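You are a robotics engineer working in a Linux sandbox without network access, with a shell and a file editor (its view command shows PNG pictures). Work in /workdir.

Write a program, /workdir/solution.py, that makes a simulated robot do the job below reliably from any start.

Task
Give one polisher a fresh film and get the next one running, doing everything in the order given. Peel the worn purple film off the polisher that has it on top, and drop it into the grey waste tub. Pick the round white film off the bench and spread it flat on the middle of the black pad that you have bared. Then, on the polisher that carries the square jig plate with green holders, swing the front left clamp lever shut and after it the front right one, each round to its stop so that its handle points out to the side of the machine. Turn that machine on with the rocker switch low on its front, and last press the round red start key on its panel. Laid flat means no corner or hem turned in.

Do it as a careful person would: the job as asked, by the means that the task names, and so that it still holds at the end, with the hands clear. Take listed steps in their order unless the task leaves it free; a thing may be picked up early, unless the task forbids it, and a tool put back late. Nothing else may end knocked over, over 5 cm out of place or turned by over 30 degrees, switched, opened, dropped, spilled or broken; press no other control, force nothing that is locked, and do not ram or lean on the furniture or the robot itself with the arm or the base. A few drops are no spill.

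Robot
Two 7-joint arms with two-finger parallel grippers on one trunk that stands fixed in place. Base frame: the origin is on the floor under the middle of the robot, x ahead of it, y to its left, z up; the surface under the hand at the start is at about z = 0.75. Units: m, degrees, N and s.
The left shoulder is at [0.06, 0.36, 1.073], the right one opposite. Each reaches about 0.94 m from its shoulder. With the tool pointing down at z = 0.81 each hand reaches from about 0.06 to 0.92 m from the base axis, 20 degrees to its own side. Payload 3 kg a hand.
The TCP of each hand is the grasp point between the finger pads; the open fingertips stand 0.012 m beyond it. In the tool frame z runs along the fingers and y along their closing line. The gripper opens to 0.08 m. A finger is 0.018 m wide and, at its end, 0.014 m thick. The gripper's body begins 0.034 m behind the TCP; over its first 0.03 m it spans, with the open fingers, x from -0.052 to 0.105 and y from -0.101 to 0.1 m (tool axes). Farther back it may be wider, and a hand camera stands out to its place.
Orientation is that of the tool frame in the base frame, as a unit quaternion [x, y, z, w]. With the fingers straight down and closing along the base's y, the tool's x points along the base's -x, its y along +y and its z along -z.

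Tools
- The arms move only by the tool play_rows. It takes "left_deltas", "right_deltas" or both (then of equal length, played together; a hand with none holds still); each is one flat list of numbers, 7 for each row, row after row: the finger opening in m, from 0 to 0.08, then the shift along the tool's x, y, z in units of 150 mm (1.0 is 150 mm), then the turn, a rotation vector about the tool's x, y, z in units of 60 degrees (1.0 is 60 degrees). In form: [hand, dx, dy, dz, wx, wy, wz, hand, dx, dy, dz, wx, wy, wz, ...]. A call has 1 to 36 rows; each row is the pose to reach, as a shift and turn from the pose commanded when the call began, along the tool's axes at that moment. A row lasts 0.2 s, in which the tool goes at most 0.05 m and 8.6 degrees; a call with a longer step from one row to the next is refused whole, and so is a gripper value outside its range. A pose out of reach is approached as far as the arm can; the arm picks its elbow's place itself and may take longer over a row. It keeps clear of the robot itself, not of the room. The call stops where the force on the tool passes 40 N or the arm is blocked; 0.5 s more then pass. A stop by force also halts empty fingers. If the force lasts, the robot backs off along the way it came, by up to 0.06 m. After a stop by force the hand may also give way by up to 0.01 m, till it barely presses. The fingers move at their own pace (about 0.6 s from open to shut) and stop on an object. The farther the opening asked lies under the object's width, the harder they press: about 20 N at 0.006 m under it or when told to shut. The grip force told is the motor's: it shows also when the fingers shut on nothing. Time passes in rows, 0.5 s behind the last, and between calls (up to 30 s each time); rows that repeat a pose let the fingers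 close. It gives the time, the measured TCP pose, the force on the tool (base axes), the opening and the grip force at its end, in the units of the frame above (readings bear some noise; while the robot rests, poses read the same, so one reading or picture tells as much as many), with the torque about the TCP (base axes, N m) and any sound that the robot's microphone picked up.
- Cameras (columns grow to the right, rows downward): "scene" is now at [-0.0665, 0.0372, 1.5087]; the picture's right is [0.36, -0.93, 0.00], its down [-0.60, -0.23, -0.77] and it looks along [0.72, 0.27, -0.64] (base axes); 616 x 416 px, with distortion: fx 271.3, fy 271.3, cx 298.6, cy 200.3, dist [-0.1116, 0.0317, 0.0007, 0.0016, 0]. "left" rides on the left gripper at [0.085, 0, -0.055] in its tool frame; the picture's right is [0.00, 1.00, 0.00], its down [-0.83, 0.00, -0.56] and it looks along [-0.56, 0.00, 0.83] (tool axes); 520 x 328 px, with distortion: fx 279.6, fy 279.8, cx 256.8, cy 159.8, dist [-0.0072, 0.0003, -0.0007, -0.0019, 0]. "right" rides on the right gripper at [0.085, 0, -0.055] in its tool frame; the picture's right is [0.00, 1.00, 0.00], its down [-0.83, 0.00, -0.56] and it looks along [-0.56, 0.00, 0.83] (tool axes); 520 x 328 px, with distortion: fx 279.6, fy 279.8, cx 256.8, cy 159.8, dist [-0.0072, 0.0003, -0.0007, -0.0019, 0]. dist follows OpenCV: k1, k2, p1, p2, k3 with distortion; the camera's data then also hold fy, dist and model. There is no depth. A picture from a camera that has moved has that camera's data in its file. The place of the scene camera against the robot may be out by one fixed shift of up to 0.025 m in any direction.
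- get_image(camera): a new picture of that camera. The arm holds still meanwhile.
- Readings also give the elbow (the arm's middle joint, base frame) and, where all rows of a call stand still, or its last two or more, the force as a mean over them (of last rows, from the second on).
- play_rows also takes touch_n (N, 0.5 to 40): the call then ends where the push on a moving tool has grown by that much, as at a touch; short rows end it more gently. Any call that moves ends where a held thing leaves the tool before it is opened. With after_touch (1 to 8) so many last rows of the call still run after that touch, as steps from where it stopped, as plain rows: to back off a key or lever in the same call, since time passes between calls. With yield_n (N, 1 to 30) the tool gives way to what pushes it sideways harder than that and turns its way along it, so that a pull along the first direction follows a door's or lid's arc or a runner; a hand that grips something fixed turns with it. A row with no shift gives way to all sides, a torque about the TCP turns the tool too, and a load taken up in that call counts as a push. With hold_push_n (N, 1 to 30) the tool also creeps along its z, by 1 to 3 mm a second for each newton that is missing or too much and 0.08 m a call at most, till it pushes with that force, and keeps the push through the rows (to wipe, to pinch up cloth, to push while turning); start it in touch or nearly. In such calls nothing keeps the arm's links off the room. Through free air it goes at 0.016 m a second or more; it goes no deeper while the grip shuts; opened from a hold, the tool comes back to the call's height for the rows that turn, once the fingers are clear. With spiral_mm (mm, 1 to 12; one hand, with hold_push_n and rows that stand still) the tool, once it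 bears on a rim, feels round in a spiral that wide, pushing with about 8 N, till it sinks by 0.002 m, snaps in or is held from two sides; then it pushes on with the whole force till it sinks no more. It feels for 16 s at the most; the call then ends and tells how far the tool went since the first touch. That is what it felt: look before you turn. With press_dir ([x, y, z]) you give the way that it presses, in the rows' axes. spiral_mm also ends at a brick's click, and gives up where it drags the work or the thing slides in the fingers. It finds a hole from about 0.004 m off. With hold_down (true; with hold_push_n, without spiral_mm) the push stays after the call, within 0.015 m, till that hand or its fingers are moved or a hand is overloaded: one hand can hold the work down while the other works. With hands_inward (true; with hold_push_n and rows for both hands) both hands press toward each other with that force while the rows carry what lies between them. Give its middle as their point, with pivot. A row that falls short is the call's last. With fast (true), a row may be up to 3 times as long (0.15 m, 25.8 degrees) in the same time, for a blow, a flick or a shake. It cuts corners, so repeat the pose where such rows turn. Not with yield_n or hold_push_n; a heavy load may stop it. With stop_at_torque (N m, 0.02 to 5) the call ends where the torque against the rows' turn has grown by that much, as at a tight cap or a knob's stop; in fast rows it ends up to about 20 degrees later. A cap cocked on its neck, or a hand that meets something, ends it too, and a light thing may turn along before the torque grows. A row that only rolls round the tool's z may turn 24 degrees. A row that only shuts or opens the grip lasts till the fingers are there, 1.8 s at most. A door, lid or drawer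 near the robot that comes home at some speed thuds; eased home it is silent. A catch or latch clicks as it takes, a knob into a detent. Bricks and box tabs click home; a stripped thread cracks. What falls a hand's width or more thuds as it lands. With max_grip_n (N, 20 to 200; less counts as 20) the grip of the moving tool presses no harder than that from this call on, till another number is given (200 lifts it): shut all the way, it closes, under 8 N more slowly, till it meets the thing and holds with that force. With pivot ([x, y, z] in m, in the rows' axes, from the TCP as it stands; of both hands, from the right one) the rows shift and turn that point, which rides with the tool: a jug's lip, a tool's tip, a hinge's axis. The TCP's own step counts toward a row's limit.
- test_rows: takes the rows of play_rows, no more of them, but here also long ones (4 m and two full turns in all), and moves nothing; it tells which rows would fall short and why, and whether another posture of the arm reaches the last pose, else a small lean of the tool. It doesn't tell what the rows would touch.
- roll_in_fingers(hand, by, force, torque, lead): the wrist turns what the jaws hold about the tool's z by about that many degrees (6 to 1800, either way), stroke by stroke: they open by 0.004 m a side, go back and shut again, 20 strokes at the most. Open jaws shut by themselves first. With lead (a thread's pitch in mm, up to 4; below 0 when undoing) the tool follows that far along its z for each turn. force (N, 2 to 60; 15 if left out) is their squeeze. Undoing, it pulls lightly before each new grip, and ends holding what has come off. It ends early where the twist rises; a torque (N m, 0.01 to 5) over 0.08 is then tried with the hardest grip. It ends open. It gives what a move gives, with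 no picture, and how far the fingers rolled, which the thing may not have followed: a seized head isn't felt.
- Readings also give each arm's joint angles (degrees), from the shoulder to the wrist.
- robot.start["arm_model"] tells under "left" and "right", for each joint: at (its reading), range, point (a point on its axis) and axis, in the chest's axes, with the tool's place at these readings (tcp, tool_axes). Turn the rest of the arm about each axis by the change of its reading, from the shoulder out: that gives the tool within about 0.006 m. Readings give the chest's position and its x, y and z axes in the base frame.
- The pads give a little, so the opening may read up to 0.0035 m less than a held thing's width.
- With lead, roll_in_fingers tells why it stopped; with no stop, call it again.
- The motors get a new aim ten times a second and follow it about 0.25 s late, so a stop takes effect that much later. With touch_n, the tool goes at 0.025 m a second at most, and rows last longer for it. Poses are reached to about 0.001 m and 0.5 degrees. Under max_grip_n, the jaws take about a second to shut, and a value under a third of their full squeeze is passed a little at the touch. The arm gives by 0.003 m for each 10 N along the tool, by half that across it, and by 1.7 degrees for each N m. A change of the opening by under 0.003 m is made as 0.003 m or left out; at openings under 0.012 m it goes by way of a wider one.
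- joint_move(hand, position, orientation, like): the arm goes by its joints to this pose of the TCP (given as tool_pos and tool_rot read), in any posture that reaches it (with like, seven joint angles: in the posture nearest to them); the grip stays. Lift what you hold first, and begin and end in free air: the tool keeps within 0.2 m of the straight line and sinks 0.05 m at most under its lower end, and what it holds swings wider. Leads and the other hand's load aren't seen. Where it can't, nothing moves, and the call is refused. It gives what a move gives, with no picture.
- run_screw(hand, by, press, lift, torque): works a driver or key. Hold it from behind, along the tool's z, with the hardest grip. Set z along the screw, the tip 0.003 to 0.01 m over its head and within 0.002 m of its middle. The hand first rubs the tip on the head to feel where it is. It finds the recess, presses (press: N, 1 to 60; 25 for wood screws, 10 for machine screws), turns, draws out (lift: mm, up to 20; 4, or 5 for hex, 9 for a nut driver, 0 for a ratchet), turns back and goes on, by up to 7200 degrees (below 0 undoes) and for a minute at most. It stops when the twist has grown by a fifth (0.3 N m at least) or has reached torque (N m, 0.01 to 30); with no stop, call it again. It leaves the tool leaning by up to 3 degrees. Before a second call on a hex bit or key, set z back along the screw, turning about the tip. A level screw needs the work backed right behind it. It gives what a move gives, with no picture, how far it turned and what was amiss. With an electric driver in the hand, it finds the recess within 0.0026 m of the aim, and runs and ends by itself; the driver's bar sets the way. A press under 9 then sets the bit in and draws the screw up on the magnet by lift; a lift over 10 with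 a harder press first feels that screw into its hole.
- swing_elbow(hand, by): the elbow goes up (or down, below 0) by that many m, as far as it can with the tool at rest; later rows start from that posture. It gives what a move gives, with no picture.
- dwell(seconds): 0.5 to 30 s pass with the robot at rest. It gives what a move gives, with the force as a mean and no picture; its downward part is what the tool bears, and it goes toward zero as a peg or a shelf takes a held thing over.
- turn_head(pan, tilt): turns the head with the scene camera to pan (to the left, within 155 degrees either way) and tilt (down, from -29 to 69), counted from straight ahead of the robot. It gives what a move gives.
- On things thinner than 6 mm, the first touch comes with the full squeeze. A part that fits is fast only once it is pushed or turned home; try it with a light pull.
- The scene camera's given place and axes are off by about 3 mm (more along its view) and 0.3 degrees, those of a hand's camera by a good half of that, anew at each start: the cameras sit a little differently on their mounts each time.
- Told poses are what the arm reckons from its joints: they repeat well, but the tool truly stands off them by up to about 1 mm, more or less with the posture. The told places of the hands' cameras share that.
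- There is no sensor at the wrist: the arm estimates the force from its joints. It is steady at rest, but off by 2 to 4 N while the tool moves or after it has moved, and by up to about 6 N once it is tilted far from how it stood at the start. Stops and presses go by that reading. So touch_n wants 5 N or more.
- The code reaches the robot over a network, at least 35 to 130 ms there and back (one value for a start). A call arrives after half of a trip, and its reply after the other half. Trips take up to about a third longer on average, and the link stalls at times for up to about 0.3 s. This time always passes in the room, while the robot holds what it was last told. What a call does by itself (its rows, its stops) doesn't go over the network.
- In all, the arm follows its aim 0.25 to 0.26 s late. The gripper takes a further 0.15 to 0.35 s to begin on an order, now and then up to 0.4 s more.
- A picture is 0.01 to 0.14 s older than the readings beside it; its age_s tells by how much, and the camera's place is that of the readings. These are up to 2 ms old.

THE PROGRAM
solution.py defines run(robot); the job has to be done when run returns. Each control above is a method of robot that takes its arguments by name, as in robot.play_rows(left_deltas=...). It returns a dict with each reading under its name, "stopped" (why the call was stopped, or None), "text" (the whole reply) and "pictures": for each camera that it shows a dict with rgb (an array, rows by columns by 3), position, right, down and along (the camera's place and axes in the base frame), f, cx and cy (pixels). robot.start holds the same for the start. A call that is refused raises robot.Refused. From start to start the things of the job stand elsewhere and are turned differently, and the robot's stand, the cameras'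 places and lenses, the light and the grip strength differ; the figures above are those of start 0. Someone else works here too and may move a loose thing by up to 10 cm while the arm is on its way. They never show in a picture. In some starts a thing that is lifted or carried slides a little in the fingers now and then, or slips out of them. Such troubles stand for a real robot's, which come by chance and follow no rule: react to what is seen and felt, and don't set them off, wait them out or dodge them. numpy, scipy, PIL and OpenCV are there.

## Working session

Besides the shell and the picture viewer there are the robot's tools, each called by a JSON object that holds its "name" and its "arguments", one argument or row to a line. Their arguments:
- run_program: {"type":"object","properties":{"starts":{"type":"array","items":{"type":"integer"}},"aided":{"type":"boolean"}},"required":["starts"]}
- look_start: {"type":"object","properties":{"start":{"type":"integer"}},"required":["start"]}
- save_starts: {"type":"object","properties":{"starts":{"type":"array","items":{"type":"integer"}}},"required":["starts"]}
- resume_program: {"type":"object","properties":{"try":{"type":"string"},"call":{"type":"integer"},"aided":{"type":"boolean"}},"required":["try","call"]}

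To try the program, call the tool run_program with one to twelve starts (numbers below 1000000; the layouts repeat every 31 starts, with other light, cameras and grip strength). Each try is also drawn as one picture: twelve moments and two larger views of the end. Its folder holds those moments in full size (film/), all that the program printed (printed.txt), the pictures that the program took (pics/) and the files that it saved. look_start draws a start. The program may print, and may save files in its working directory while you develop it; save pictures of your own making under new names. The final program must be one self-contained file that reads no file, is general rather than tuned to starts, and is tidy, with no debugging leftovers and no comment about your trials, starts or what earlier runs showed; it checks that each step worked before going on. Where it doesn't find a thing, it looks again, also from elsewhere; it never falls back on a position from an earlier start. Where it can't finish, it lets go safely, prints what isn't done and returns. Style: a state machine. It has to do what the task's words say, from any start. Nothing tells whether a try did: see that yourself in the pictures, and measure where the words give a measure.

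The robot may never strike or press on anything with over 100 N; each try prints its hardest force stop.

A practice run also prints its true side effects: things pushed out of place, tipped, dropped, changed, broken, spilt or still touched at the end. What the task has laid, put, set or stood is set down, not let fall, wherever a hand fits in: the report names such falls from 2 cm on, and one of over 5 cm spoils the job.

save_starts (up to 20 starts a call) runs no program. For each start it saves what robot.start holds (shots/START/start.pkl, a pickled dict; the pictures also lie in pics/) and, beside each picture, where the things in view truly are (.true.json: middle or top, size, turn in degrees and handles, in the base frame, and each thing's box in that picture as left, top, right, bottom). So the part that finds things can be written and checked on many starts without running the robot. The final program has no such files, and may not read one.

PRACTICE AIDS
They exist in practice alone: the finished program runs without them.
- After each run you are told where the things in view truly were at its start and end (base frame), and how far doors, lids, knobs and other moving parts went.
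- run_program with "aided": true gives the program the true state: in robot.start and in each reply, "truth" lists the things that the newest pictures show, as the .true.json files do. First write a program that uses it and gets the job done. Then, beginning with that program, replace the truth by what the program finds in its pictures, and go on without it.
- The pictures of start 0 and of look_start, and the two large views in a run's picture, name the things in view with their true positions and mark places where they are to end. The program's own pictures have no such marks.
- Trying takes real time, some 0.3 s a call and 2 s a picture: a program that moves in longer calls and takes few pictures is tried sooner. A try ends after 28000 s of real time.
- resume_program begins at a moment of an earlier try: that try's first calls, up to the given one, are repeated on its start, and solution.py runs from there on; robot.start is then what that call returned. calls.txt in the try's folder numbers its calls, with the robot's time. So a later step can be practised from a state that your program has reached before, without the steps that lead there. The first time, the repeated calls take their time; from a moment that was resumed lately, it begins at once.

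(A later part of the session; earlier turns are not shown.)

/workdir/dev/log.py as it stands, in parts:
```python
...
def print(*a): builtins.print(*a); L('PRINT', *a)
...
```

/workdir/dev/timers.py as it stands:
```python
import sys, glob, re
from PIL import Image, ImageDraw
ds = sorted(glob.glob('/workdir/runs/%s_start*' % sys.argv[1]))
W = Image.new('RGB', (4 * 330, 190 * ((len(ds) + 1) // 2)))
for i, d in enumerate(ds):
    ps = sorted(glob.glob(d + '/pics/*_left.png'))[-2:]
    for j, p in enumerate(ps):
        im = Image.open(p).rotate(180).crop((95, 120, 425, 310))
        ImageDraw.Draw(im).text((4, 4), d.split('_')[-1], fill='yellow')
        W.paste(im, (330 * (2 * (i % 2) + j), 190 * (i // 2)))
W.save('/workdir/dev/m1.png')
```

View /workdir/dev/m1.png

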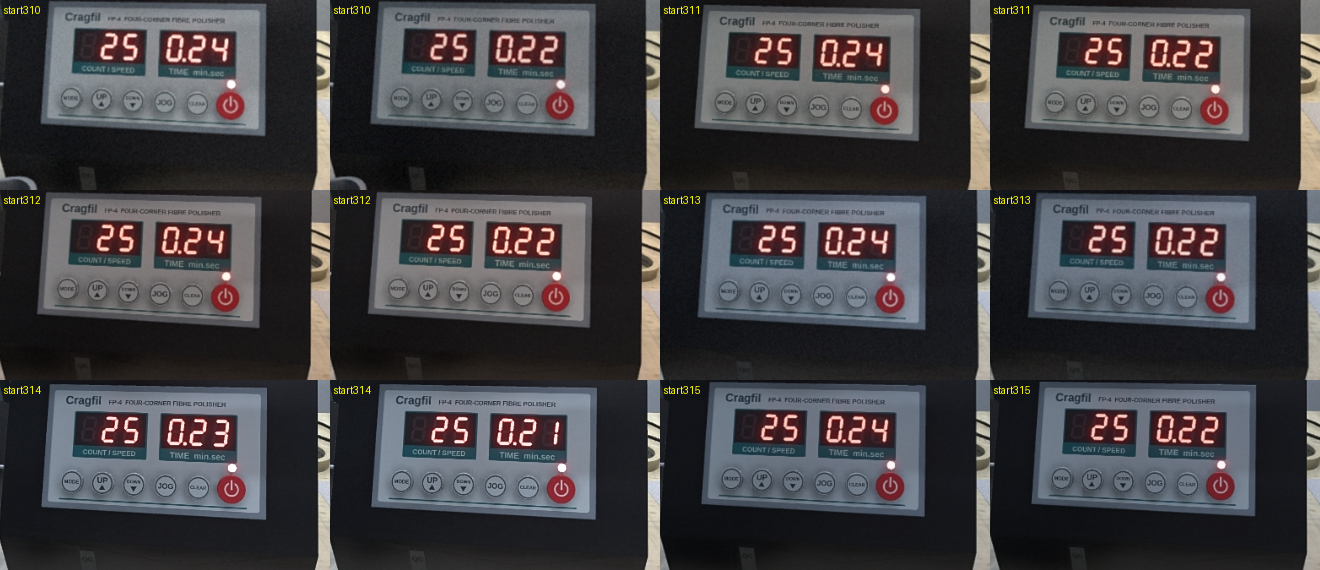

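{"name": "run_program", "arguments": {
  "starts": [316,317,318,319,320,321,322,323]
}}

```text
start 316: the program ran to its end; ended at 170 s after 105 calls; force stops 0; side effects: none; picture: runs/059_start316/film.png
truly, at the start (base frame, m): polishing film middle [0.762, 0.419, 1.019], its own corners [[0.717, 0.464, 1.019], [0.717, 0.374, 1.019], [0.807, 0.374, 1.019], [0.807, 0.464, 1.019]], 100% lying open; waste water tub middle [0.462, -0.021, 0.8], turned -72.0 degrees; polishing film middle [0.49, 0.4, 0.75], its own corners [[0.445, 0.445, 0.75], [0.445, 0.355, 0.75], [0.535, 0.355, 0.75], [0.535, 0.445, 0.75]], 100% lying open; first polisher pad seat top [0.762, 0.419, 1.019], turned -90.0 degrees; front left clamp lever middle [0.658, 0.014, 1.043], turned to 115.0 degrees (shut 0.0, open 115.0); front right clamp lever middle [0.652, -0.162, 1.043], turned to 115.0 degrees (shut 0.0, open 115.0); mains switch middle [0.589, -0.152, 0.785], turned to -12.0 degrees (shut -12.0, open 12.0); start key middle [0.609, -0.125, 0.87], slid to -0.0 (shut 0.0, open 0.001); green-holder polishing jig middle [0.761, -0.073, 1.029], turned -91.0 degrees; back right clamp lever middle [0.851, -0.181, 1.043], turned to 0.0 degrees (shut 0.0, open 115.0); front right clamp lever middle [0.647, 0.324, 1.043], turned to 112.0 degrees (shut 0.0, open 115.0); clear key middle [0.609, -0.103, 0.87], slid to -0.0 (shut 0.0, open 0.001); back left clamp lever middle [0.858, 0.034, 1.043], turned to 0.0 degrees (shut 0.0, open 115.0); jog key middle [0.61, -0.08, 0.87], slid to -0.0 (shut 0.0, open 0.001)
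truly, at the end (base frame, m): polishing film middle [0.459, -0.019, 0.763], its own corners [[0.464, 0.042, 0.754], [0.4, -0.012, 0.783], [0.45, -0.081, 0.757], [0.52, -0.026, 0.758]], 100% lying open; waste water tub middle [0.462, -0.021, 0.8], turned -72.0 degrees; polishing film middle [0.762, 0.42, 1.019], its own corners [[0.71, 0.457, 1.019], [0.724, 0.368, 1.019], [0.813, 0.382, 1.02], [0.799, 0.471, 1.019]], 100% lying open; first polisher pad seat top [0.762, 0.419, 1.019], turned -90.0 degrees; front left clamp lever middle [0.664, 0.036, 1.043], turned to 0.0 degrees (shut 0.0, open 115.0); front right clamp lever middle [0.669, -0.179, 1.043], turned to 0.0 degrees (shut 0.0, open 115.0); mains switch middle [0.589, -0.152, 0.785], turned to 12.0 degrees (shut -12.0, open 12.0); start key middle [0.609, -0.125, 0.87], slid to -0.0 (shut 0.0, open 0.001); front right clamp lever middle [0.647, 0.324, 1.043], turned to 112.0 degrees (shut 0.0, open 115.0); front left clamp lever middle [0.651, 0.501, 1.043], turned to 115.0 degrees (shut 0.0, open 115.0); rubber polishing pad middle [0.762, 0.419, 1.016], turned -90.0 degrees; platen middle [0.762, 0.419, 1.008], turned to 0.0 degrees (shut 0.0, open 360.0); start key middle [0.604, 0.361, 0.87], slid to -0.0 (shut 0.0, open 0.001); back right clamp lever middle [0.863, 0.325, 1.043], turned to 115.0 degrees (shut 0.0, open 115.0); back left clamp lever middle [0.861, 0.502, 1.043], turned to 115.0 degrees (shut 0.0, open 115.0); bottle cap middle [0.613, 0.117, 0.902], turned -70.0 degrees
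truly, parts that move: front left clamp lever turns from 0 (shut) to 115 (open) degrees: 115 at the start, -0 to 115 on the way, 0 at the end; front right clamp lever turns from 0 (shut) to 115 (open) degrees: 115 at the start, -0 to 115 on the way, 0 at the end; mains switch turns from -12 (shut) to 12 (open) degrees: -12 at the start, -12 to 12 on the way, 12 at the end; start key slides from 0 (shut) to 1 (open) mm: -0 at the start, -0 to 1.2 on the way, -0 at the end; back right clamp lever turns from 0 (shut) to 115 (open) degrees: 0 at the start, 0 to 115 on the way, 115 at the end; front right clamp lever turns from 0 (shut) to 115 (open) degrees: 112 at the start, 112 to 112 on the way, 112 at the end; clear key slides from 0 (shut) to 1 (open) mm: -0 at the start, -0 to -0 on the way, -0 at the end; back left clamp lever turns from 0 (shut) to 115 (open) degrees: 0 at the start, 0 to 115 on the way, 115 at the end
The job is done.

start 317: the program ran to its end; ended at 159 s after 96 calls; force stops 0; side effects: none; picture: runs/059_start317/film.png
truly, at the start (base frame, m): polishing film middle [0.712, 0.369, 1.019], its own corners [[0.667, 0.414, 1.019], [0.667, 0.324, 1.019], [0.757, 0.324, 1.019], [0.757, 0.414, 1.019]], 100% lying open; waste water tub middle [0.42, 0.086, 0.8], turned -10.0 degrees; polishing film middle [0.44, 0.35, 0.75], its own corners [[0.395, 0.395, 0.75], [0.395, 0.305, 0.75], [0.485, 0.305, 0.75], [0.485, 0.395, 0.75]], 100% lying open; first polisher pad seat top [0.712, 0.369, 1.019], turned -90.0 degrees; front left clamp lever middle [0.608, -0.036, 1.043], turned to 115.0 degrees (shut 0.0, open 115.0); front right clamp lever middle [0.602, -0.212, 1.043], turned to 115.0 degrees (shut 0.0,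 open 115.0); mains switch middle [0.539, -0.202, 0.785], turned to -12.0 degrees (shut -12.0, open 12.0); start key middle [0.559, -0.175, 0.87], slid to -0.0 (shut 0.0, open 0.001); green-holder polishing jig middle [0.711, -0.123, 1.029], turned -91.0 degrees; front right clamp lever middle [0.597, 0.274, 1.043], turned to 112.0 degrees (shut 0.0, open 115.0); back right clamp lever middle [0.801, -0.231, 1.043], turned to 0.0 degrees (shut 0.0, open 115.0); back left clamp lever middle [0.808, -0.016, 1.043], turned to 0.0 degrees (shut 0.0, open 115.0); front left clamp lever middle [0.601, 0.451, 1.043], turned to 115.0 degrees (shut 0.0, open 115.0); clear key middle [0.559, -0.153, 0.87], slid to -0.0 (shut 0.0, open 0.001); bottle cap middle [0.563, 0.067, 0.902], turned -70.0 degrees; jog key middle [0.56, -0.13, 0.87], slid to -0.0 (shut 0.0, open 0.001)
truly, at the end (base frame, m): polishing film middle [0.414, 0.087, 0.765], its own corners [[0.373, 0.132, 0.762], [0.367, 0.049, 0.758], [0.456, 0.045, 0.754], [0.46, 0.127, 0.764]], 100% lying open; waste water tub middle [0.42, 0.086, 0.8], turned -10.0 degrees; polishing film middle [0.71, 0.368, 1.019], its own corners [[0.656, 0.401, 1.019], [0.677, 0.314, 1.019], [0.764, 0.335, 1.021], [0.744, 0.422, 1.019]], 100% lying open; first polisher pad seat top [0.712, 0.369, 1.019], turned -90.0 degrees; front left clamp lever middle [0.614, -0.014, 1.043], turned to 0.0 degrees (shut 0.0, open 115.0); front right clamp lever middle [0.619, -0.229, 1.043], turned to 0.0 degrees (shut 0.0, open 115.0); mains switch middle [0.539, -0.202, 0.785], turned to 12.0 degrees (shut -12.0, open 12.0); start key middle [0.559, -0.175, 0.87], slid to -0.0 (shut 0.0, open 0.001); front right clamp lever middle [0.597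, 0.274, 1.043], turned to 112.0 degrees (shut 0.0, open 115.0); front left clamp lever middle [0.601, 0.451, 1.043], turned to 115.0 degrees (shut 0.0, open 115.0); rubber polishing pad middle [0.712, 0.369, 1.016], turned -90.0 degrees; platen middle [0.712, 0.369, 1.008], turned to -0.0 degrees (shut 0.0, open 360.0); start key middle [0.554, 0.311, 0.87], slid to -0.0 (shut 0.0, open 0.001); clear key middle [0.554, 0.334, 0.87], slid to -0.0 (shut 0.0, open 0.001); jog key middle [0.554, 0.356, 0.87], slid to -0.0 (shut 0.0, open 0.001); down key middle [0.554, 0.379, 0.87], slid to -0.0 (shut 0.0, open 0.001)
truly, parts that move: front left clamp lever turns from 0 (shut) to 115 (open) degrees: 115 at the start, 0 to 115 on the way, 0 at the end; front right clamp lever turns from 0 (shut) to 115 (open) degrees: 115 at the start, -0 to 115 on the way, 0 at the end; mains switch turns from -12 (shut) to 12 (open) degrees: -12 at the start, -12 to 12 on the way, 12 at the end; start key slides from 0 (shut) to 1 (open) mm: -0 at the start, -0 to 1.2 on the way, -0 at the end; front right clamp lever turns from 0 (shut) to 115 (open) degrees: 112 at the start, 112 to 112 on the way, 112 at the end; back right clamp lever turns from 0 (shut) to 115 (open) degrees: 0 at the start, 0 to 115 on the way, 0 at the end; back left clamp lever turns from 0 (shut) to 115 (open) degrees: 0 at the start, 0 to 115 on the way, 0 at the end; front left clamp lever turns from 0 (shut) to 115 (open) degrees: 115 at the start, 115 to 115 on the way, 115 at the end
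The job is done.

start 318: the program ran to its end; ended at 175 s after 104 calls; force stops 0; side effects: none; picture: runs/059_start318/film.png
truly, at the start (base frame, m): polishing film middle [0.612, 0.419, 1.019], its own corners [[0.567, 0.464, 1.019], [0.567, 0.374, 1.019], [0.657, 0.374, 1.019], [0.657, 0.464, 1.019]], 100% lying open; waste water tub middle [0.325, 0.145, 0.8], turned 77.0 degrees; polishing film middle [0.34, 0.4, 0.75], its own corners [[0.295, 0.445, 0.75], [0.295, 0.355, 0.75], [0.385, 0.355, 0.75], [0.385, 0.445, 0.75]], 100% lying open; first polisher pad seat top [0.612, 0.419, 1.019], turned -90.0 degrees; front left clamp lever middle [0.508, 0.014, 1.043], turned to 115.0 degrees (shut 0.0, open 115.0); front right clamp lever middle [0.502, -0.162, 1.043], turned to 115.0 degrees (shut 0.0, open 115.0); mains switch middle [0.439, -0.152, 0.785], turned to -12.0 degrees (shut -12.0, open 12.0); start key middle [0.459, -0.125, 0.87], slid to -0.0 (shut 0.0, open 0.001); front right clamp lever middle [0.497, 0.324, 1.043], turned to 112.0 degrees (shut 0.0, open 115.0); back right clamp lever middle [0.713, 0.325, 1.043], turned to 115.0 degrees (shut 0.0, open 115.0); green-holder polishing jig middle [0.611, -0.073, 1.029], turned -91.0 degrees; rubber polishing pad middle [0.612, 0.419, 1.016], turned -90.0 degrees; platen middle [0.612, 0.419, 1.008], turned to -0.0 degrees (shut 0.0, open 360.0); platen middle [0.618, -0.07, 1.008], turned to 0.0 degrees (shut 0.0, open 360.0); front left clamp lever middle [0.501, 0.501, 1.043], turned to 115.0 degrees (shut 0.0, open 115.0); back left clamp lever middle [0.711, 0.502, 1.043], turned to 115.0 degrees (shut 0.0, open 115.0)
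truly, at the end (base frame, m): polishing film middle [0.325, 0.143, 0.766], its own corners [[0.267, 0.137, 0.754], [0.328, 0.082, 0.762], [0.382, 0.153, 0.754], [0.324, 0.204, 0.763]], 98% lying open; waste water tub middle [0.325, 0.145, 0.8], turned 77.0 degrees; polishing film middle [0.612, 0.419, 1.019], its own corners [[0.56, 0.454, 1.019], [0.576, 0.366, 1.019], [0.664, 0.383, 1.02], [0.648, 0.471, 1.019]], 100% lying open; first polisher pad seat top [0.612, 0.419, 1.019], turned -90.0 degrees; front left clamp lever middle [0.514, 0.036, 1.043], turned to 0.0 degrees (shut 0.0, open 115.0); front right clamp lever middle [0.519, -0.179, 1.043], turned to 0.0 degrees (shut 0.0, open 115.0); mains switch middle [0.439, -0.152, 0.785], turned to 12.0 degrees (shut -12.0, open 12.0); start key middle [0.459, -0.125, 0.87], slid to -0.0 (shut 0.0, open 0.001); front right clamp lever middle [0.497, 0.324, 1.043], turned to 112.0 degrees (shut 0.0, open 115.0); front left clamp lever middle [0.501, 0.501, 1.043], turned to 115.0 degrees (shut 0.0, open 115.0); rubber polishing pad middle [0.612, 0.419, 1.016], turned -90.0 degrees; platen middle [0.612, 0.419, 1.008], turned to -0.0 degrees (shut 0.0, open 360.0); bottle cap middle [0.56, -0.505, 0.902], turned -70.0 degrees; front left clamp lever middle [0.667, -0.765, 1.043], turned to 115.0 degrees (shut 0.0, open 115.0); start key middle [0.454, 0.361, 0.87], slid to -0.0 (shut 0.0, open 0.001); clear key middle [0.454, 0.384, 0.87], slid to -0.0 (shut 0.0, open 0.001)
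truly, parts that move: front left clamp lever turns from 0 (shut) to 115 (open) degrees: 115 at the start, -0 to 115 on the way, 0 at the end; front right clamp lever turns from 0 (shut) to 115 (open) degrees: 115 at the start, -0 to 115 on the way, 0 at the end; mains switch turns from -12 (shut) to 12 (open) degrees: -12 at the start, -12 to 12 on the way, 12 at the end; start key slides from 0 (shut) to 1 (open) mm: -0 at the start, -0 to 1.2 on the way, -0 at the end; front right clamp lever turns from 0 (shut) to 115 (open) degrees: 112 at the start, 112 to 112 on the way, 112 at the end; back right clamp lever turns from 0 (shut) to 115 (open) degrees: 115 at the start, 0 to 115 on the way, 0 at the end; platen turns from 0 (shut) to 360 (open) degrees: -0 at the start, -0 to -0 on the way, -0 at the end; platen turns from 0 (shut) to 360 (open) degrees: 0 at the start, 0 to 0 on the way, 0 at the end
The job is done.

start 319: the program ran to its end; ended at 170 s after 103 calls; force stops 0; side effects: none; picture: runs/059_start319/film.png
truly, at the start (base frame, m): polishing film middle [0.712, 0.469, 1.019], its own corners [[0.667, 0.514, 1.019], [0.667, 0.424, 1.019], [0.757, 0.424, 1.019], [0.757, 0.514, 1.019]], 100% lying open; waste water tub middle [0.421, 0.17, 0.8], turned -6.0 degrees; polishing film middle [0.44, 0.45, 0.75], its own corners [[0.395, 0.495, 0.75], [0.395, 0.405, 0.75], [0.485, 0.405, 0.75], [0.485, 0.495, 0.75]], 100% lying open; first polisher pad seat top [0.712, 0.469, 1.019], turned -90.0 degrees; front left clamp lever middle [0.608, 0.064, 1.043], turned to 115.0 degrees (shut 0.0, open 115.0); front right clamp lever middle [0.602, -0.112, 1.043], turned to 115.0 degrees (shut 0.0, open 115.0); mains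 switch middle [0.539, -0.102, 0.785], turned to -12.0 degrees (shut -12.0, open 12.0); start key middle [0.559, -0.075, 0.87], slid to -0.0 (shut 0.0, open 0.001); front right clamp lever middle [0.597, 0.374, 1.043], turned to 112.0 degrees (shut 0.0, open 115.0); front left clamp lever middle [0.601, 0.551, 1.043], turned to 115.0 degrees (shut 0.0, open 115.0); green-holder polishing jig middle [0.711, -0.022, 1.029], turned -91.0 degrees; platen middle [0.718, -0.019, 1.008], turned to 0.0 degrees (shut 0.0, open 360.0); rubber polishing pad middle [0.712, 0.469, 1.016], turned -90.0 degrees; platen middle [0.712, 0.469, 1.008], turned to -0.0 degrees (shut 0.0, open 360.0); back right clamp lever middle [0.801, -0.131, 1.043], turned to 0.0 degrees (shut 0.0, open 115.0); clear key middle [0.559, -0.053, 0.87], slid to -0.0 (shut 0.0, open 0.001)
truly, at the end (base frame, m): polishing film middle [0.423, 0.169, 0.767], its own corners [[0.381, 0.213, 0.773], [0.378, 0.129, 0.769], [0.465, 0.128, 0.756], [0.467, 0.21, 0.759]], 96% lying open; waste water tub middle [0.421, 0.17, 0.8], turned -6.0 degrees; polishing film middle [0.712, 0.47, 1.019], its own corners [[0.665, 0.513, 1.021], [0.67, 0.423, 1.019], [0.76, 0.428, 1.019], [0.755, 0.518, 1.019]], 100% lying open; first polisher pad seat top [0.712, 0.469, 1.019], turned -90.0 degrees; front left clamp lever middle [0.614, 0.086, 1.043], turned to 0.0 degrees (shut 0.0, open 115.0); front right clamp lever middle [0.619, -0.129, 1.043], turned to 0.0 degrees (shut 0.0, open 115.0); mains switch middle [0.539, -0.102, 0.785], turned to 12.0 degrees (shut -12.0, open 12.0); start key middle [0.559, -0.075, 0.87], slid to -0.0 (shut 0.0, open 0.001); front right clamp lever middle [0.597, 0.374, 1.043], turned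 to 112.0 degrees (shut 0.0, open 115.0); front left clamp lever middle [0.601, 0.551, 1.043], turned to 115.0 degrees (shut 0.0, open 115.0); rubber polishing pad middle [0.712, 0.469, 1.016], turned -90.0 degrees; platen middle [0.712, 0.469, 1.008], turned to 0.0 degrees (shut 0.0, open 360.0); start key middle [0.554, 0.412, 0.87], slid to -0.0 (shut 0.0, open 0.001); clear key middle [0.554, 0.434, 0.87], slid to -0.0 (shut 0.0, open 0.001); jog key middle [0.554, 0.456, 0.87], slid to -0.0 (shut 0.0, open 0.001); down key middle [0.554, 0.479, 0.87], slid to -0.0 (shut 0.0, open 0.001)
truly, parts that move: front left clamp lever turns from 0 (shut) to 115 (open) degrees: 115 at the start, -0 to 115 on the way, 0 at the end; front right clamp lever turns from 0 (shut) to 115 (open) degrees: 115 at the start, -0 to 115 on the way, 0 at the end; mains switch turns from -12 (shut) to 12 (open) degrees: -12 at the start, -12 to 12 on the way, 12 at the end; start key slides from 0 (shut) to 1 (open) mm: -0 at the start, -0 to 1.2 on the way, -0 at the end; front right clamp lever turns from 0 (shut) to 115 (open) degrees: 112 at the start, 112 to 112 on the way, 112 at the end; front left clamp lever turns from 0 (shut) to 115 (open) degrees: 115 at the start, 115 to 115 on the way, 115 at the end; platen turns from 0 (shut) to 360 (open) degrees: 0 at the start, 0 to 0 on the way, 0 at the end; platen turns from 0 (shut) to 360 (open) degrees: -0 at the start, -0 to -0 on the way, -0 at the end
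The job is done.

start 320: the program ran to its end; ended at 165 s after 97 calls; force stops 0; side effects: none; picture: runs/059_start320/film.png
truly, at the start (base frame, m): polishing film middle [0.762, 0.469, 1.019], its own corners [[0.717, 0.514, 1.019], [0.717, 0.424, 1.019], [0.807, 0.424, 1.019], [0.807, 0.514, 1.019]], 100% lying open; waste water tub middle [0.475, 0.176, 0.8], turned -78.0 degrees; polishing film middle [0.49, 0.45, 0.75], its own corners [[0.445, 0.495, 0.75], [0.445, 0.405, 0.75], [0.535, 0.405, 0.75], [0.535, 0.495, 0.75]], 100% lying open; first polisher pad seat top [0.762, 0.469, 1.019], turned -90.0 degrees; front left clamp lever middle [0.658, 0.064, 1.043], turned to 115.0 degrees (shut 0.0, open 115.0); front right clamp lever middle [0.652, -0.112, 1.043], turned to 115.0 degrees (shut 0.0, open 115.0); mains switch middle [0.589, -0.102, 0.785], turned to -12.0 degrees (shut -12.0, open 12.0); start key middle [0.609, -0.075, 0.87], slid to -0.0 (shut 0.0, open 0.001); front right clamp lever middle [0.647, 0.374, 1.043], turned to 112.0 degrees (shut 0.0, open 115.0); green-holder polishing jig middle [0.761, -0.023, 1.029], turned -91.0 degrees; front left clamp lever middle [0.651, 0.551, 1.043], turned to 115.0 degrees (shut 0.0, open 115.0); rubber polishing pad middle [0.762, 0.469, 1.016], turned -90.0 degrees; back right clamp lever middle [0.851, -0.131, 1.043], turned to 0.0 degrees (shut 0.0, open 115.0); platen middle [0.762, 0.469, 1.008], turned to -0.0 degrees (shut 0.0, open 360.0); bottle cap middle [0.613, 0.167, 0.902], turned -70.0 degrees; back right clamp lever middle [0.863, 0.375, 1.043], turned to 115.0 degrees (shut 0.0, open 115.0)
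truly, at the end (base frame, m): polishing film middle [0.477, 0.18, 0.761], its own corners [[0.471, 0.241, 0.754], [0.416, 0.173, 0.761], [0.484, 0.118, 0.757], [0.533, 0.187, 0.776]], 100% lying open; waste water tub middle [0.475, 0.176, 0.8], turned -78.0 degrees; polishing film middle [0.761, 0.472, 1.019], its own corners [[0.709, 0.508, 1.019], [0.725, 0.42, 1.019], [0.813, 0.436, 1.021], [0.798, 0.524, 1.019]], 100% lying open; first polisher pad seat top [0.762, 0.469, 1.019], turned -90.0 degrees; front left clamp lever middle [0.664, 0.086, 1.043], turned to 0.0 degrees (shut 0.0, open 115.0); front right clamp lever middle [0.669, -0.129, 1.043], turned to 0.0 degrees (shut 0.0, open 115.0); mains switch middle [0.589, -0.102, 0.785], turned to 12.0 degrees (shut -12.0, open 12.0); start key middle [0.609, -0.075, 0.87], slid to -0.0 (shut 0.0, open 0.001); front right clamp lever middle [0.647, 0.374, 1.043], turned to 112.0 degrees (shut 0.0, open 115.0); front left clamp lever middle [0.651, 0.551, 1.043], turned to 115.0 degrees (shut 0.0, open 115.0); rubber polishing pad middle [0.762, 0.469, 1.016], turned -90.0 degrees; platen middle [0.762, 0.469, 1.008], turned to 0.0 degrees (shut 0.0, open 360.0); start key middle [0.604, 0.411, 0.87], slid to -0.0 (shut 0.0, open 0.001); clear key middle [0.604, 0.434, 0.87], slid to -0.0 (shut 0.0, open 0.001); jog key middle [0.604, 0.456, 0.87], slid to -0.0 (shut 0.0, open 0.001); down key middle [0.604, 0.479, 0.87], slid to -0.0 (shut 0.0, open 0.001)
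truly, parts that move: front left clamp lever turns from 0 (shut) to 115 (open) degrees: 115 at the start, -0 to 115 on the way, 0 at the end; front right clamp lever turns from 0 (shut) to 115 (open) degrees: 115 at the start, -0 to 115 on the way, 0 at the end; mains switch turns from -12 (shut) to 12 (open) degrees: -12 at the start, -12 to 12 on the way, 12 at the end; start key slides from 0 (shut) to 1 (open) mm: -0 at the start, -0 to 1.2 on the way, -0 at the end; front right clamp lever turns from 0 (shut) to 115 (open) degrees: 112 at the start, 112 to 112 on the way, 112 at the end; front left clamp lever turns from 0 (shut) to 115 (open) degrees: 115 at the start, 115 to 115 on the way, 115 at the end; back right clamp lever turns from 0 (shut) to 115 (open) degrees: 0 at the start, 0 to 0 on the way, 0 at the end; platen turns from 0 (shut) to 360 (open) degrees: -0 at the start, -6709.8 to -0 on the way, 0 at the end
The job is done.

start 321: the program ran to its end; ended at 201 s after 126 calls; force stops 0; side effects: none; picture: runs/059_start321/film.png
truly, at the start (base frame, m): polishing film middle [0.712, 0.419, 1.019], its own corners [[0.667, 0.464, 1.019], [0.667, 0.374, 1.019], [0.757, 0.374, 1.019], [0.757, 0.464, 1.019]], 100% lying open; waste water tub middle [0.413, 0.23, 0.8], turned 79.0 degrees; polishing film middle [0.44, 0.4, 0.75], its own corners [[0.395, 0.445, 0.75], [0.395, 0.355, 0.75], [0.485, 0.355, 0.75], [0.485, 0.445, 0.75]], 100% lying open; first polisher pad seat top [0.712, 0.419, 1.019], turned -90.0 degrees; front left clamp lever middle [0.608, 0.014, 1.043], turned to 115.0 degrees (shut 0.0, open 115.0); front right clamp lever middle [0.602, -0.162, 1.043], turned to 115.0 degrees (shut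 0.0, open 115.0); mains switch middle [0.539, -0.152, 0.785], turned to -12.0 degrees (shut -12.0, open 12.0); start key middle [0.559, -0.125, 0.87], slid to -0.0 (shut 0.0, open 0.001); front right clamp lever middle [0.597, 0.324, 1.043], turned to 112.0 degrees (shut 0.0, open 115.0); front left clamp lever middle [0.601, 0.501, 1.043], turned to 115.0 degrees (shut 0.0, open 115.0); rubber polishing pad middle [0.712, 0.419, 1.016], turned -90.0 degrees; platen middle [0.712, 0.419, 1.008], turned to -0.0 degrees (shut 0.0, open 360.0); back right clamp lever middle [0.813, 0.325, 1.043], turned to 115.0 degrees (shut 0.0, open 115.0); back left clamp lever middle [0.811, 0.502, 1.043], turned to 115.0 degrees (shut 0.0, open 115.0); green-holder polishing jig middle [0.711, -0.073, 1.029], turned -91.0 degrees; start key middle [0.554, 0.361, 0.87], slid to -0.0 (shut 0.0, open 0.001)
truly, at the end (base frame, m): polishing film middle [0.411, 0.225, 0.772], its own corners [[0.456, 0.263, 0.756], [0.372, 0.269, 0.756], [0.366, 0.184, 0.78], [0.451, 0.18, 0.786]], 97% lying open; waste water tub middle [0.413, 0.23, 0.8], turned 79.0 degrees; polishing film middle [0.711, 0.419, 1.019], its own corners [[0.663, 0.46, 1.019], [0.67, 0.371, 1.02], [0.759, 0.377, 1.02], [0.753, 0.467, 1.019]], 100% lying open; first polisher pad seat top [0.712, 0.419, 1.019], turned -90.0 degrees; front left clamp lever middle [0.614, 0.036, 1.043], turned to 0.0 degrees (shut 0.0, open 115.0); front right clamp lever middle [0.619, -0.179, 1.043], turned to 0.0 degrees (shut 0.0, open 115.0); mains switch middle [0.539, -0.152, 0.785], turned to 12.0 degrees (shut -12.0, open 12.0); start key middle [0.559, -0.125, 0.87], slid to -0.0 (shut 0.0, open 0.001); front right clamp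 lever middle [0.597, 0.324, 1.043], turned to 112.0 degrees (shut 0.0, open 115.0); front left clamp lever middle [0.601, 0.501, 1.043], turned to 115.0 degrees (shut 0.0, open 115.0); rubber polishing pad middle [0.712, 0.419, 1.016], turned -90.0 degrees; platen middle [0.712, 0.419, 1.008], turned to 0.0 degrees (shut 0.0, open 360.0); start key middle [0.554, 0.361, 0.87], slid to -0.0 (shut 0.0, open 0.001); back right clamp lever middle [0.813, 0.325, 1.043], turned to 115.0 degrees (shut 0.0, open 115.0); back left clamp lever middle [0.811, 0.502, 1.043], turned to 115.0 degrees (shut 0.0, open 115.0); bottle cap middle [0.66, -0.505, 0.902], turned -70.0 degrees
truly, parts that move: front left clamp lever turns from 0 (shut) to 115 (open) degrees: 115 at the start, -0 to 115 on the way, 0 at the end; front right clamp lever turns from 0 (shut) to 115 (open) degrees: 115 at the start, -0 to 115 on the way, 0 at the end; mains switch turns from -12 (shut) to 12 (open) degrees: -12 at the start, -12 to 12 on the way, 12 at the end; start key slides from 0 (shut) to 1 (open) mm: -0 at the start, -0 to 1.2 on the way, -0 at the end; front right clamp lever turns from 0 (shut) to 115 (open) degrees: 112 at the start, 112 to 112 on the way, 112 at the end; front left clamp lever turns from 0 (shut) to 115 (open) degrees: 115 at the start, 115 to 115 on the way, 115 at the end; platen turns from 0 (shut) to 360 (open) degrees: -0 at the start, -6340.7 to -0 on the way, 0 at the end; back right clamp lever turns from 0 (shut) to 115 (open) degrees: 115 at the start, 0 to 115 on the way, 115 at the end
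The job is done.

start 322: the program ran to its end; ended at 187 s after 115 calls; force stops 0; side effects: none; picture: runs/059_start322/film.png
truly, at the start (base frame, m): polishing film middle [0.812, 0.419, 1.019], its own corners [[0.767, 0.464, 1.019], [0.767, 0.374, 1.019], [0.857, 0.374, 1.019], [0.857, 0.464, 1.019]], 100% lying open; waste water tub middle [0.525, 0.062, 0.8], turned -3.0 degrees; polishing film middle [0.54, 0.4, 0.75], its own corners [[0.495, 0.445, 0.75], [0.495, 0.355, 0.75], [0.585, 0.355, 0.75], [0.585, 0.445, 0.75]], 100% lying open; first polisher pad seat top [0.812, 0.419, 1.019], turned -90.0 degrees; front left clamp lever middle [0.708, 0.014, 1.043], turned to 115.0 degrees (shut 0.0, open 115.0); front right clamp lever middle [0.702, -0.162, 1.043], turned to 115.0 degrees (shut 0.0, open 115.0); mains switch middle [0.639, -0.152, 0.785], turned to -12.0 degrees (shut -12.0, open 12.0); start key middle [0.659, -0.125, 0.87], slid to -0.0 (shut 0.0, open 0.001); front right clamp lever middle [0.697, 0.324, 1.043], turned to 112.0 degrees (shut 0.0, open 115.0); green-holder polishing jig middle [0.811, -0.073, 1.029], turned -91.0 degrees; front left clamp lever middle [0.701, 0.501, 1.043], turned to 115.0 degrees (shut 0.0, open 115.0); back right clamp lever middle [0.901, -0.181, 1.043], turned to 0.0 degrees (shut 0.0, open 115.0); rubber polishing pad middle [0.812, 0.419, 1.016], turned -90.0 degrees; platen middle [0.812, 0.419, 1.008], turned to -0.0 degrees (shut 0.0, open 360.0); back right clamp lever middle [0.913, 0.325, 1.043], turned to 115.0 degrees (shut 0.0, open 115.0); bottle cap middle [0.663, 0.117, 0.902], turned -70.0 degrees
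truly, at the end (base frame, m): polishing film middle [0.524, 0.061, 0.769], its own corners [[0.482, 0.102, 0.754], [0.48, 0.019, 0.758], [0.568, 0.021, 0.766], [0.567, 0.104, 0.773]], 99% lying open; waste water tub middle [0.525, 0.062, 0.8], turned -3.0 degrees; polishing film middle [0.809, 0.418, 1.019], its own corners [[0.759, 0.456, 1.019], [0.771, 0.367, 1.019], [0.86, 0.38, 1.019], [0.848, 0.469, 1.019]], 100% lying open; first polisher pad seat top [0.812, 0.419, 1.019], turned -90.0 degrees; front left clamp lever middle [0.714, 0.036, 1.043], turned to 0.0 degrees (shut 0.0, open 115.0); front right clamp lever middle [0.719, -0.179, 1.043], turned to 0.0 degrees (shut 0.0, open 115.0); mains switch middle [0.639, -0.152, 0.785], turned to 12.0 degrees (shut -12.0, open 12.0); start key middle [0.659, -0.125, 0.87], slid to -0.0 (shut 0.0, open 0.001); front right clamp lever middle [0.697, 0.324, 1.043], turned to 112.0 degrees (shut 0.0, open 115.0); front left clamp lever middle [0.701, 0.501, 1.043], turned to 115.0 degrees (shut 0.0, open 115.0); rubber polishing pad middle [0.812, 0.419, 1.016], turned -90.0 degrees; platen middle [0.812, 0.419, 1.008], turned to 0.0 degrees (shut 0.0, open 360.0); start key middle [0.654, 0.361, 0.87], slid to -0.0 (shut 0.0, open 0.001); back right clamp lever middle [0.913, 0.325, 1.043], turned to 115.0 degrees (shut 0.0, open 115.0); back left clamp lever middle [0.911, 0.502, 1.043], turned to 115.0 degrees (shut 0.0, open 115.0); bottle cap middle [0.663, 0.117, 0.902], turned -70.0 degrees
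truly, parts that move: front left clamp lever turns from 0 (shut) to 115 (open) degrees: 115 at the start, -0 to 115 on the way, 0 at the end; front right clamp lever turns from 0 (shut) to 115 (open) degrees: 115 at the start, -0 to 115 on the way, 0 at the end; mains switch turns from -12 (shut) to 12 (open) degrees: -12 at the start, -12 to 12 on the way, 12 at the end; start key slides from 0 (shut) to 1 (open) mm: -0 at the start, -0 to 1.2 on the way, -0 at the end; front right clamp lever turns from 0 (shut) to 115 (open) degrees: 112 at the start, 112 to 112 on the way, 112 at the end; front left clamp lever turns from 0 (shut) to 115 (open) degrees: 115 at the start, 115 to 115 on the way, 115 at the end; back right clamp lever turns from 0 (shut) to 115 (open) degrees: 0 at the start, 0 to 0 on the way, 0 at the end; platen turns from 0 (shut) to 360 (open) degrees: -0 at the start, -6472.7 to -0 on the way, 0 at the end
The job is done.

start 323: the program ran to its end; ended at 188 s after 116 calls; force stops 0; side effects: none; picture: runs/059_start323/film.png
truly, at the start (base frame, m): polishing film middle [0.712, 0.469, 1.019], its own corners [[0.667, 0.514, 1.019], [0.667, 0.424, 1.019], [0.757, 0.424, 1.019], [0.757, 0.514, 1.019]], 100% lying open; waste water tub middle [0.426, 0.297, 0.8], turned 1.0 degrees; polishing film middle [0.44, 0.45, 0.75], its own corners [[0.395, 0.495, 0.75], [0.395, 0.405, 0.75], [0.485, 0.405, 0.75], [0.485, 0.495, 0.75]], 100% lying open; first polisher pad seat top [0.712, 0.469, 1.019], turned -90.0 degrees; front left clamp lever middle [0.608, 0.064, 1.043], turned to 115.0 degrees (shut 0.0, open 115.0); front right clamp lever middle [0.602, -0.112, 1.043], turned to 115.0 degrees (shut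 0.0, open 115.0); mains switch middle [0.539, -0.102, 0.785], turned to -12.0 degrees (shut -12.0, open 12.0); start key middle [0.559, -0.075, 0.87], slid to -0.0 (shut 0.0, open 0.001); front right clamp lever middle [0.597, 0.374, 1.043], turned to 112.0 degrees (shut 0.0, open 115.0); front left clamp lever middle [0.601, 0.551, 1.043], turned to 115.0 degrees (shut 0.0, open 115.0); green-holder polishing jig middle [0.711, -0.022, 1.029], turned -91.0 degrees; rubber polishing pad middle [0.712, 0.469, 1.016], turned -90.0 degrees; platen middle [0.712, 0.469, 1.008], turned to -0.0 degrees (shut 0.0, open 360.0); back right clamp lever middle [0.801, -0.131, 1.043], turned to 0.0 degrees (shut 0.0, open 115.0)
truly, at the end (base frame, m): polishing film middle [0.426, 0.298, 0.769], its own corners [[0.385, 0.343, 0.765], [0.38, 0.258, 0.754], [0.469, 0.257, 0.755], [0.471, 0.337, 0.786]], 100% lying open; waste water tub middle [0.426, 0.297, 0.8], turned 1.0 degrees; polishing film middle [0.712, 0.468, 1.019], its own corners [[0.664, 0.509, 1.02], [0.672, 0.419, 1.019], [0.761, 0.427, 1.019], [0.753, 0.517, 1.019]], 100% lying open; first polisher pad seat top [0.712, 0.469, 1.019], turned -90.0 degrees; front left clamp lever middle [0.614, 0.086, 1.043], turned to 0.0 degrees (shut 0.0, open 115.0); front right clamp lever middle [0.619, -0.129, 1.043], turned to 0.0 degrees (shut 0.0, open 115.0); mains switch middle [0.539, -0.102, 0.785], turned to 12.0 degrees (shut -12.0, open 12.0); start key middle [0.559, -0.075, 0.87], slid to -0.0 (shut 0.0, open 0.001); front right clamp lever middle [0.597, 0.374, 1.043], turned to 112.0 degrees (shut 0.0, open 115.0); front left clamp lever middle [0.601, 0.551, 1.043], turned to 115.0 degrees (shut 0.0,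 open 115.0); rubber polishing pad middle [0.712, 0.469, 1.016], turned -90.0 degrees; platen middle [0.712, 0.469, 1.008], turned to -0.0 degrees (shut 0.0, open 360.0); start key middle [0.554, 0.412, 0.87], slid to -0.0 (shut 0.0, open 0.001); down key middle [0.554, 0.479, 0.87], slid to -0.0 (shut 0.0, open 0.001); back right clamp lever middle [0.813, 0.376, 1.043], turned to 115.0 degrees (shut 0.0, open 115.0); up key middle [0.554, 0.501, 0.87], slid to -0.0 (shut 0.0, open 0.001)
truly, parts that move: front left clamp lever turns from 0 (shut) to 115 (open) degrees: 115 at the start, -0 to 115 on the way, 0 at the end; front right clamp lever turns from 0 (shut) to 115 (open) degrees: 115 at the start, -0 to 115 on the way, 0 at the end; mains switch turns from -12 (shut) to 12 (open) degrees: -12 at the start, -12 to 12 on the way, 12 at the end; start key slides from 0 (shut) to 1 (open) mm: -0 at the start, -0 to 1.2 on the way, -0 at the end; front right clamp lever turns from 0 (shut) to 115 (open) degrees: 112 at the start, 112 to 112 on the way, 112 at the end; front left clamp lever turns from 0 (shut) to 115 (open) degrees: 115 at the start, 115 to 115 on the way, 115 at the end; platen turns from 0 (shut) to 360 (open) degrees: -0 at the start, -6666.3 to -0 on the way, -0 at the end; back right clamp lever turns from 0 (shut) to 115 (open) degrees: 0 at the start, 0 to 115 on the way, 115 at the end
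The job is done.
```

```bash
cd /workdir; python3 dev/timers.py 059; ls runs/059_start318 runs/059_start318/film
```

```text
runs/059_start318:
calls.txt
film
film.png
pics
printed.txt
solution.py

runs/059_start318/film:
00_0s.png
01_11s.png
02_31s.png
03_44s.png
04_61s.png
05_71s.png
06_86s.png
07_99s.png
08_118s.png
09_134s.png
10_160s.png
11_175s.png
```

View /workdir/dev/m1.png

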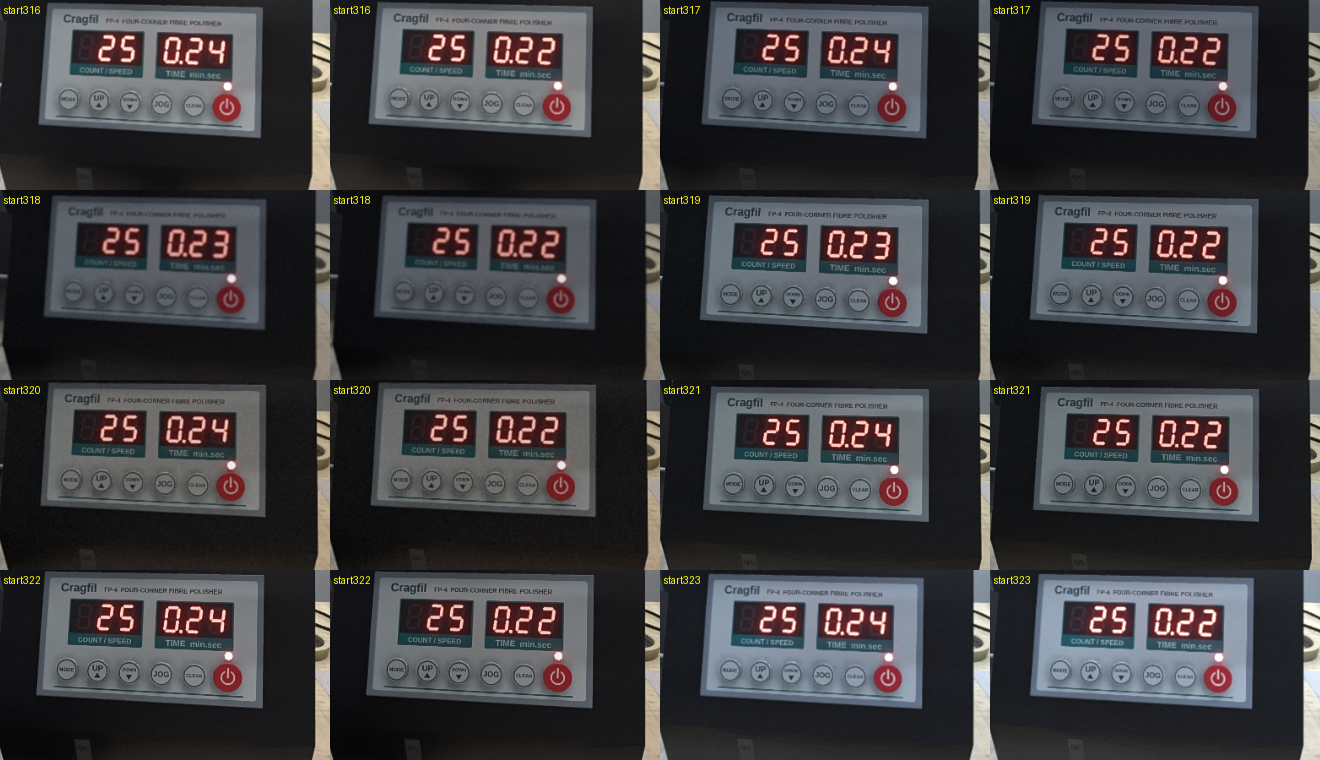

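View /workdir/runs/059_start318/film.png

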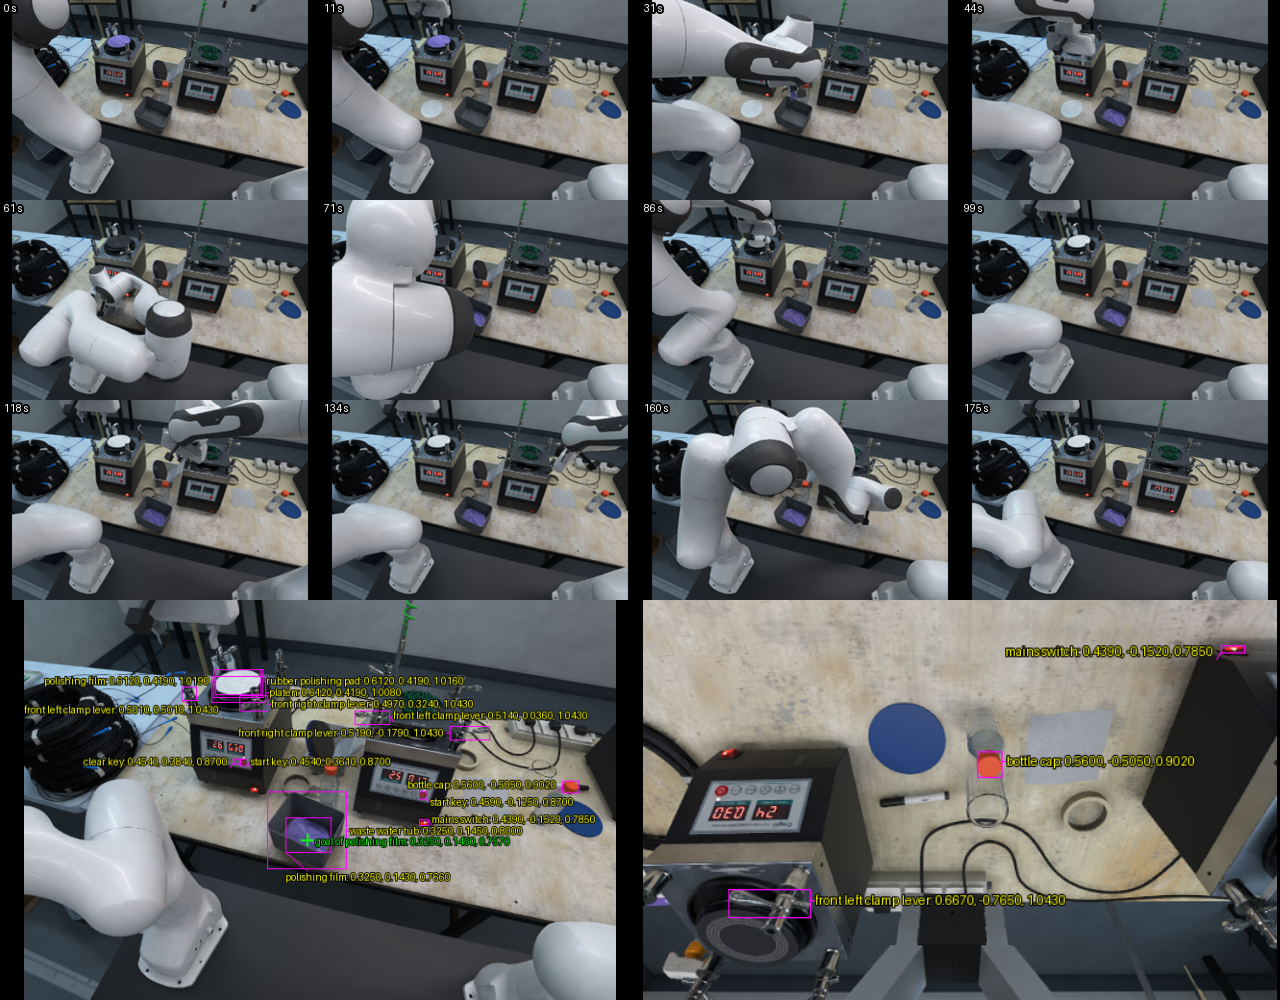

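```bash
cd /workdir; cmp solution.py dev/clean_v5.py && echo same; tail -12 runs/059_start318/calls.txt; cat > solution.py <<'E'
def run(robot):
    for _ in range(3):
        for cam in ("scene", "left"):
            r = robot.get_image(camera=cam)
            print(r.get("clock"), cam, [(t["centre"], t.get("now")) for t in r.get("truth") or [] if t["name"] == "platen"])
        robot.dwell(seconds=1)
E
```

```text
same
93 158.7 s play_rows
94 160.1 s play_rows
95 163.4 s play_rows
96 164.4 s play_rows
97 165.5 s play_rows
98 166.7 s play_rows
99 168.1 s play_rows
100 168.2 s get_image
101 169.9 s dwell
102 170.0 s get_image
103 171.1 s play_rows
104 174.7 s play_rows
```

{"name": "resume_program", "arguments": {
  "try": "059_start318",
  "call": 102,
  "aided": true
}}

```text
start 318: the program ran to its end; ended at 176 s after 9 calls; force stops 0; side effects: none; picture: runs/060_start318/film.png
truly, at the start (base frame, m): polishing film middle [0.612, 0.419, 1.019], its own corners [[0.567, 0.464, 1.019], [0.567, 0.374, 1.019], [0.657, 0.374, 1.019], [0.657, 0.464, 1.019]], 100% lying open; waste water tub middle [0.325, 0.145, 0.8], turned 77.0 degrees; polishing film middle [0.34, 0.4, 0.75], its own corners [[0.295, 0.445, 0.75], [0.295, 0.355, 0.75], [0.385, 0.355, 0.75], [0.385, 0.445, 0.75]], 100% lying open; first polisher pad seat top [0.612, 0.419, 1.019], turned -90.0 degrees; front left clamp lever middle [0.508, 0.014, 1.043], turned to 115.0 degrees (shut 0.0, open 115.0); front right clamp lever middle [0.502, -0.162, 1.043], turned to 115.0 degrees (shut 0.0, open 115.0); mains switch middle [0.439, -0.152, 0.785], turned to -12.0 degrees (shut -12.0, open 12.0); start key middle [0.459, -0.125, 0.87], slid to -0.0 (shut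 0.0, open 0.001); front right clamp lever middle [0.497, 0.324, 1.043], turned to 112.0 degrees (shut 0.0, open 115.0); back right clamp lever middle [0.713, 0.325, 1.043], turned to 115.0 degrees (shut 0.0, open 115.0); green-holder polishing jig middle [0.611, -0.073, 1.029], turned -91.0 degrees; rubber polishing pad middle [0.612, 0.419, 1.016], turned -90.0 degrees; platen middle [0.612, 0.419, 1.008], turned to -0.0 degrees (shut 0.0, open 360.0); platen middle [0.618, -0.07, 1.008], turned to 0.0 degrees (shut 0.0, open 360.0); front left clamp lever middle [0.501, 0.501, 1.043], turned to 115.0 degrees (shut 0.0, open 115.0); back left clamp lever middle [0.711, 0.502, 1.043], turned to 115.0 degrees (shut 0.0, open 115.0)
truly, at the end (base frame, m): polishing film middle [0.325, 0.143, 0.766], its own corners [[0.267, 0.137, 0.754], [0.328, 0.082, 0.762], [0.382, 0.153, 0.754], [0.324, 0.204, 0.763]], 98% lying open; waste water tub middle [0.325, 0.145, 0.8], turned 77.0 degrees; polishing film middle [0.612, 0.419, 1.019], its own corners [[0.56, 0.454, 1.019], [0.576, 0.366, 1.019], [0.664, 0.383, 1.02], [0.648, 0.471, 1.019]], 100% lying open; front left clamp lever middle [0.514, 0.036, 1.043], turned to 0.0 degrees (shut 0.0, open 115.0); front right clamp lever middle [0.519, -0.179, 1.043], turned to 0.0 degrees (shut 0.0, open 115.0); mains switch middle [0.439, -0.152, 0.785], turned to 12.0 degrees (shut -12.0, open 12.0); start key middle [0.459, -0.125, 0.87], slid to -0.0 (shut 0.0, open 0.001); jog key middle [0.46, -0.08, 0.87], slid to -0.0 (shut 0.0, open 0.001); clear key middle [0.459, -0.103, 0.87], slid to -0.0 (shut 0.0, open 0.001); down key middle [0.46, -0.058, 0.87], slid to -0.0 (shut 0.0, open 0.001); up key middle [0.46, -0.036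, 0.87], slid to -0.0 (shut 0.0, open 0.001); mode key middle [0.461, -0.013, 0.87], slid to -0.0 (shut 0.0, open 0.001); platen crank middle [0.611, -0.073, 1.0], turned to 10488.3 degrees (shut 0.0, open 360.0); green-holder polishing jig middle [0.611, -0.073, 1.029], turned -91.0 degrees; platen middle [0.613, -0.065, 1.008], turned to -10278.5 degrees (shut 0.0, open 360.0); rubber polishing pad middle [0.614, -0.065, 1.016], turned 120.0 degrees
truly, parts that move: front left clamp lever turns from 0 (shut) to 115 (open) degrees: 115 at the start, -0 to 115 on the way, 0 at the end; front right clamp lever turns from 0 (shut) to 115 (open) degrees: 115 at the start, -0 to 115 on the way, -0 at the end; mains switch turns from -12 (shut) to 12 (open) degrees: -12 at the start, -12 to 12 on the way, 12 at the end; start key slides from 0 (shut) to 1 (open) mm: -0 at the start, -0 to 1.2 on the way, -0 at the end; front right clamp lever turns from 0 (shut) to 115 (open) degrees: 112 at the start, 112 to 112 on the way, 112 at the end; back right clamp lever turns from 0 (shut) to 115 (open) degrees: 115 at the start, 0 to 115 on the way, 0 at the end; platen turns from 0 (shut) to 360 (open) degrees: -0 at the start, -0 to -0 on the way, -0 at the end; platen turns from 0 (shut) to 360 (open) degrees: 0 at the start, 0 to 0 on the way, 0 at the end
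None scene [([0.613, -0.065, 1.008], -6398.3)]
None left [([0.604, -0.07, 1.008], -6489.5)]
None scene [([0.617, -0.077, 1.008], -7703.4)]
None left [([0.614, -0.066, 1.008], -7801.6)]
None scene [([0.604, -0.076, 1.008], -9001.5)]
None left [([0.614, -0.079, 1.008], -9085.7)]
```

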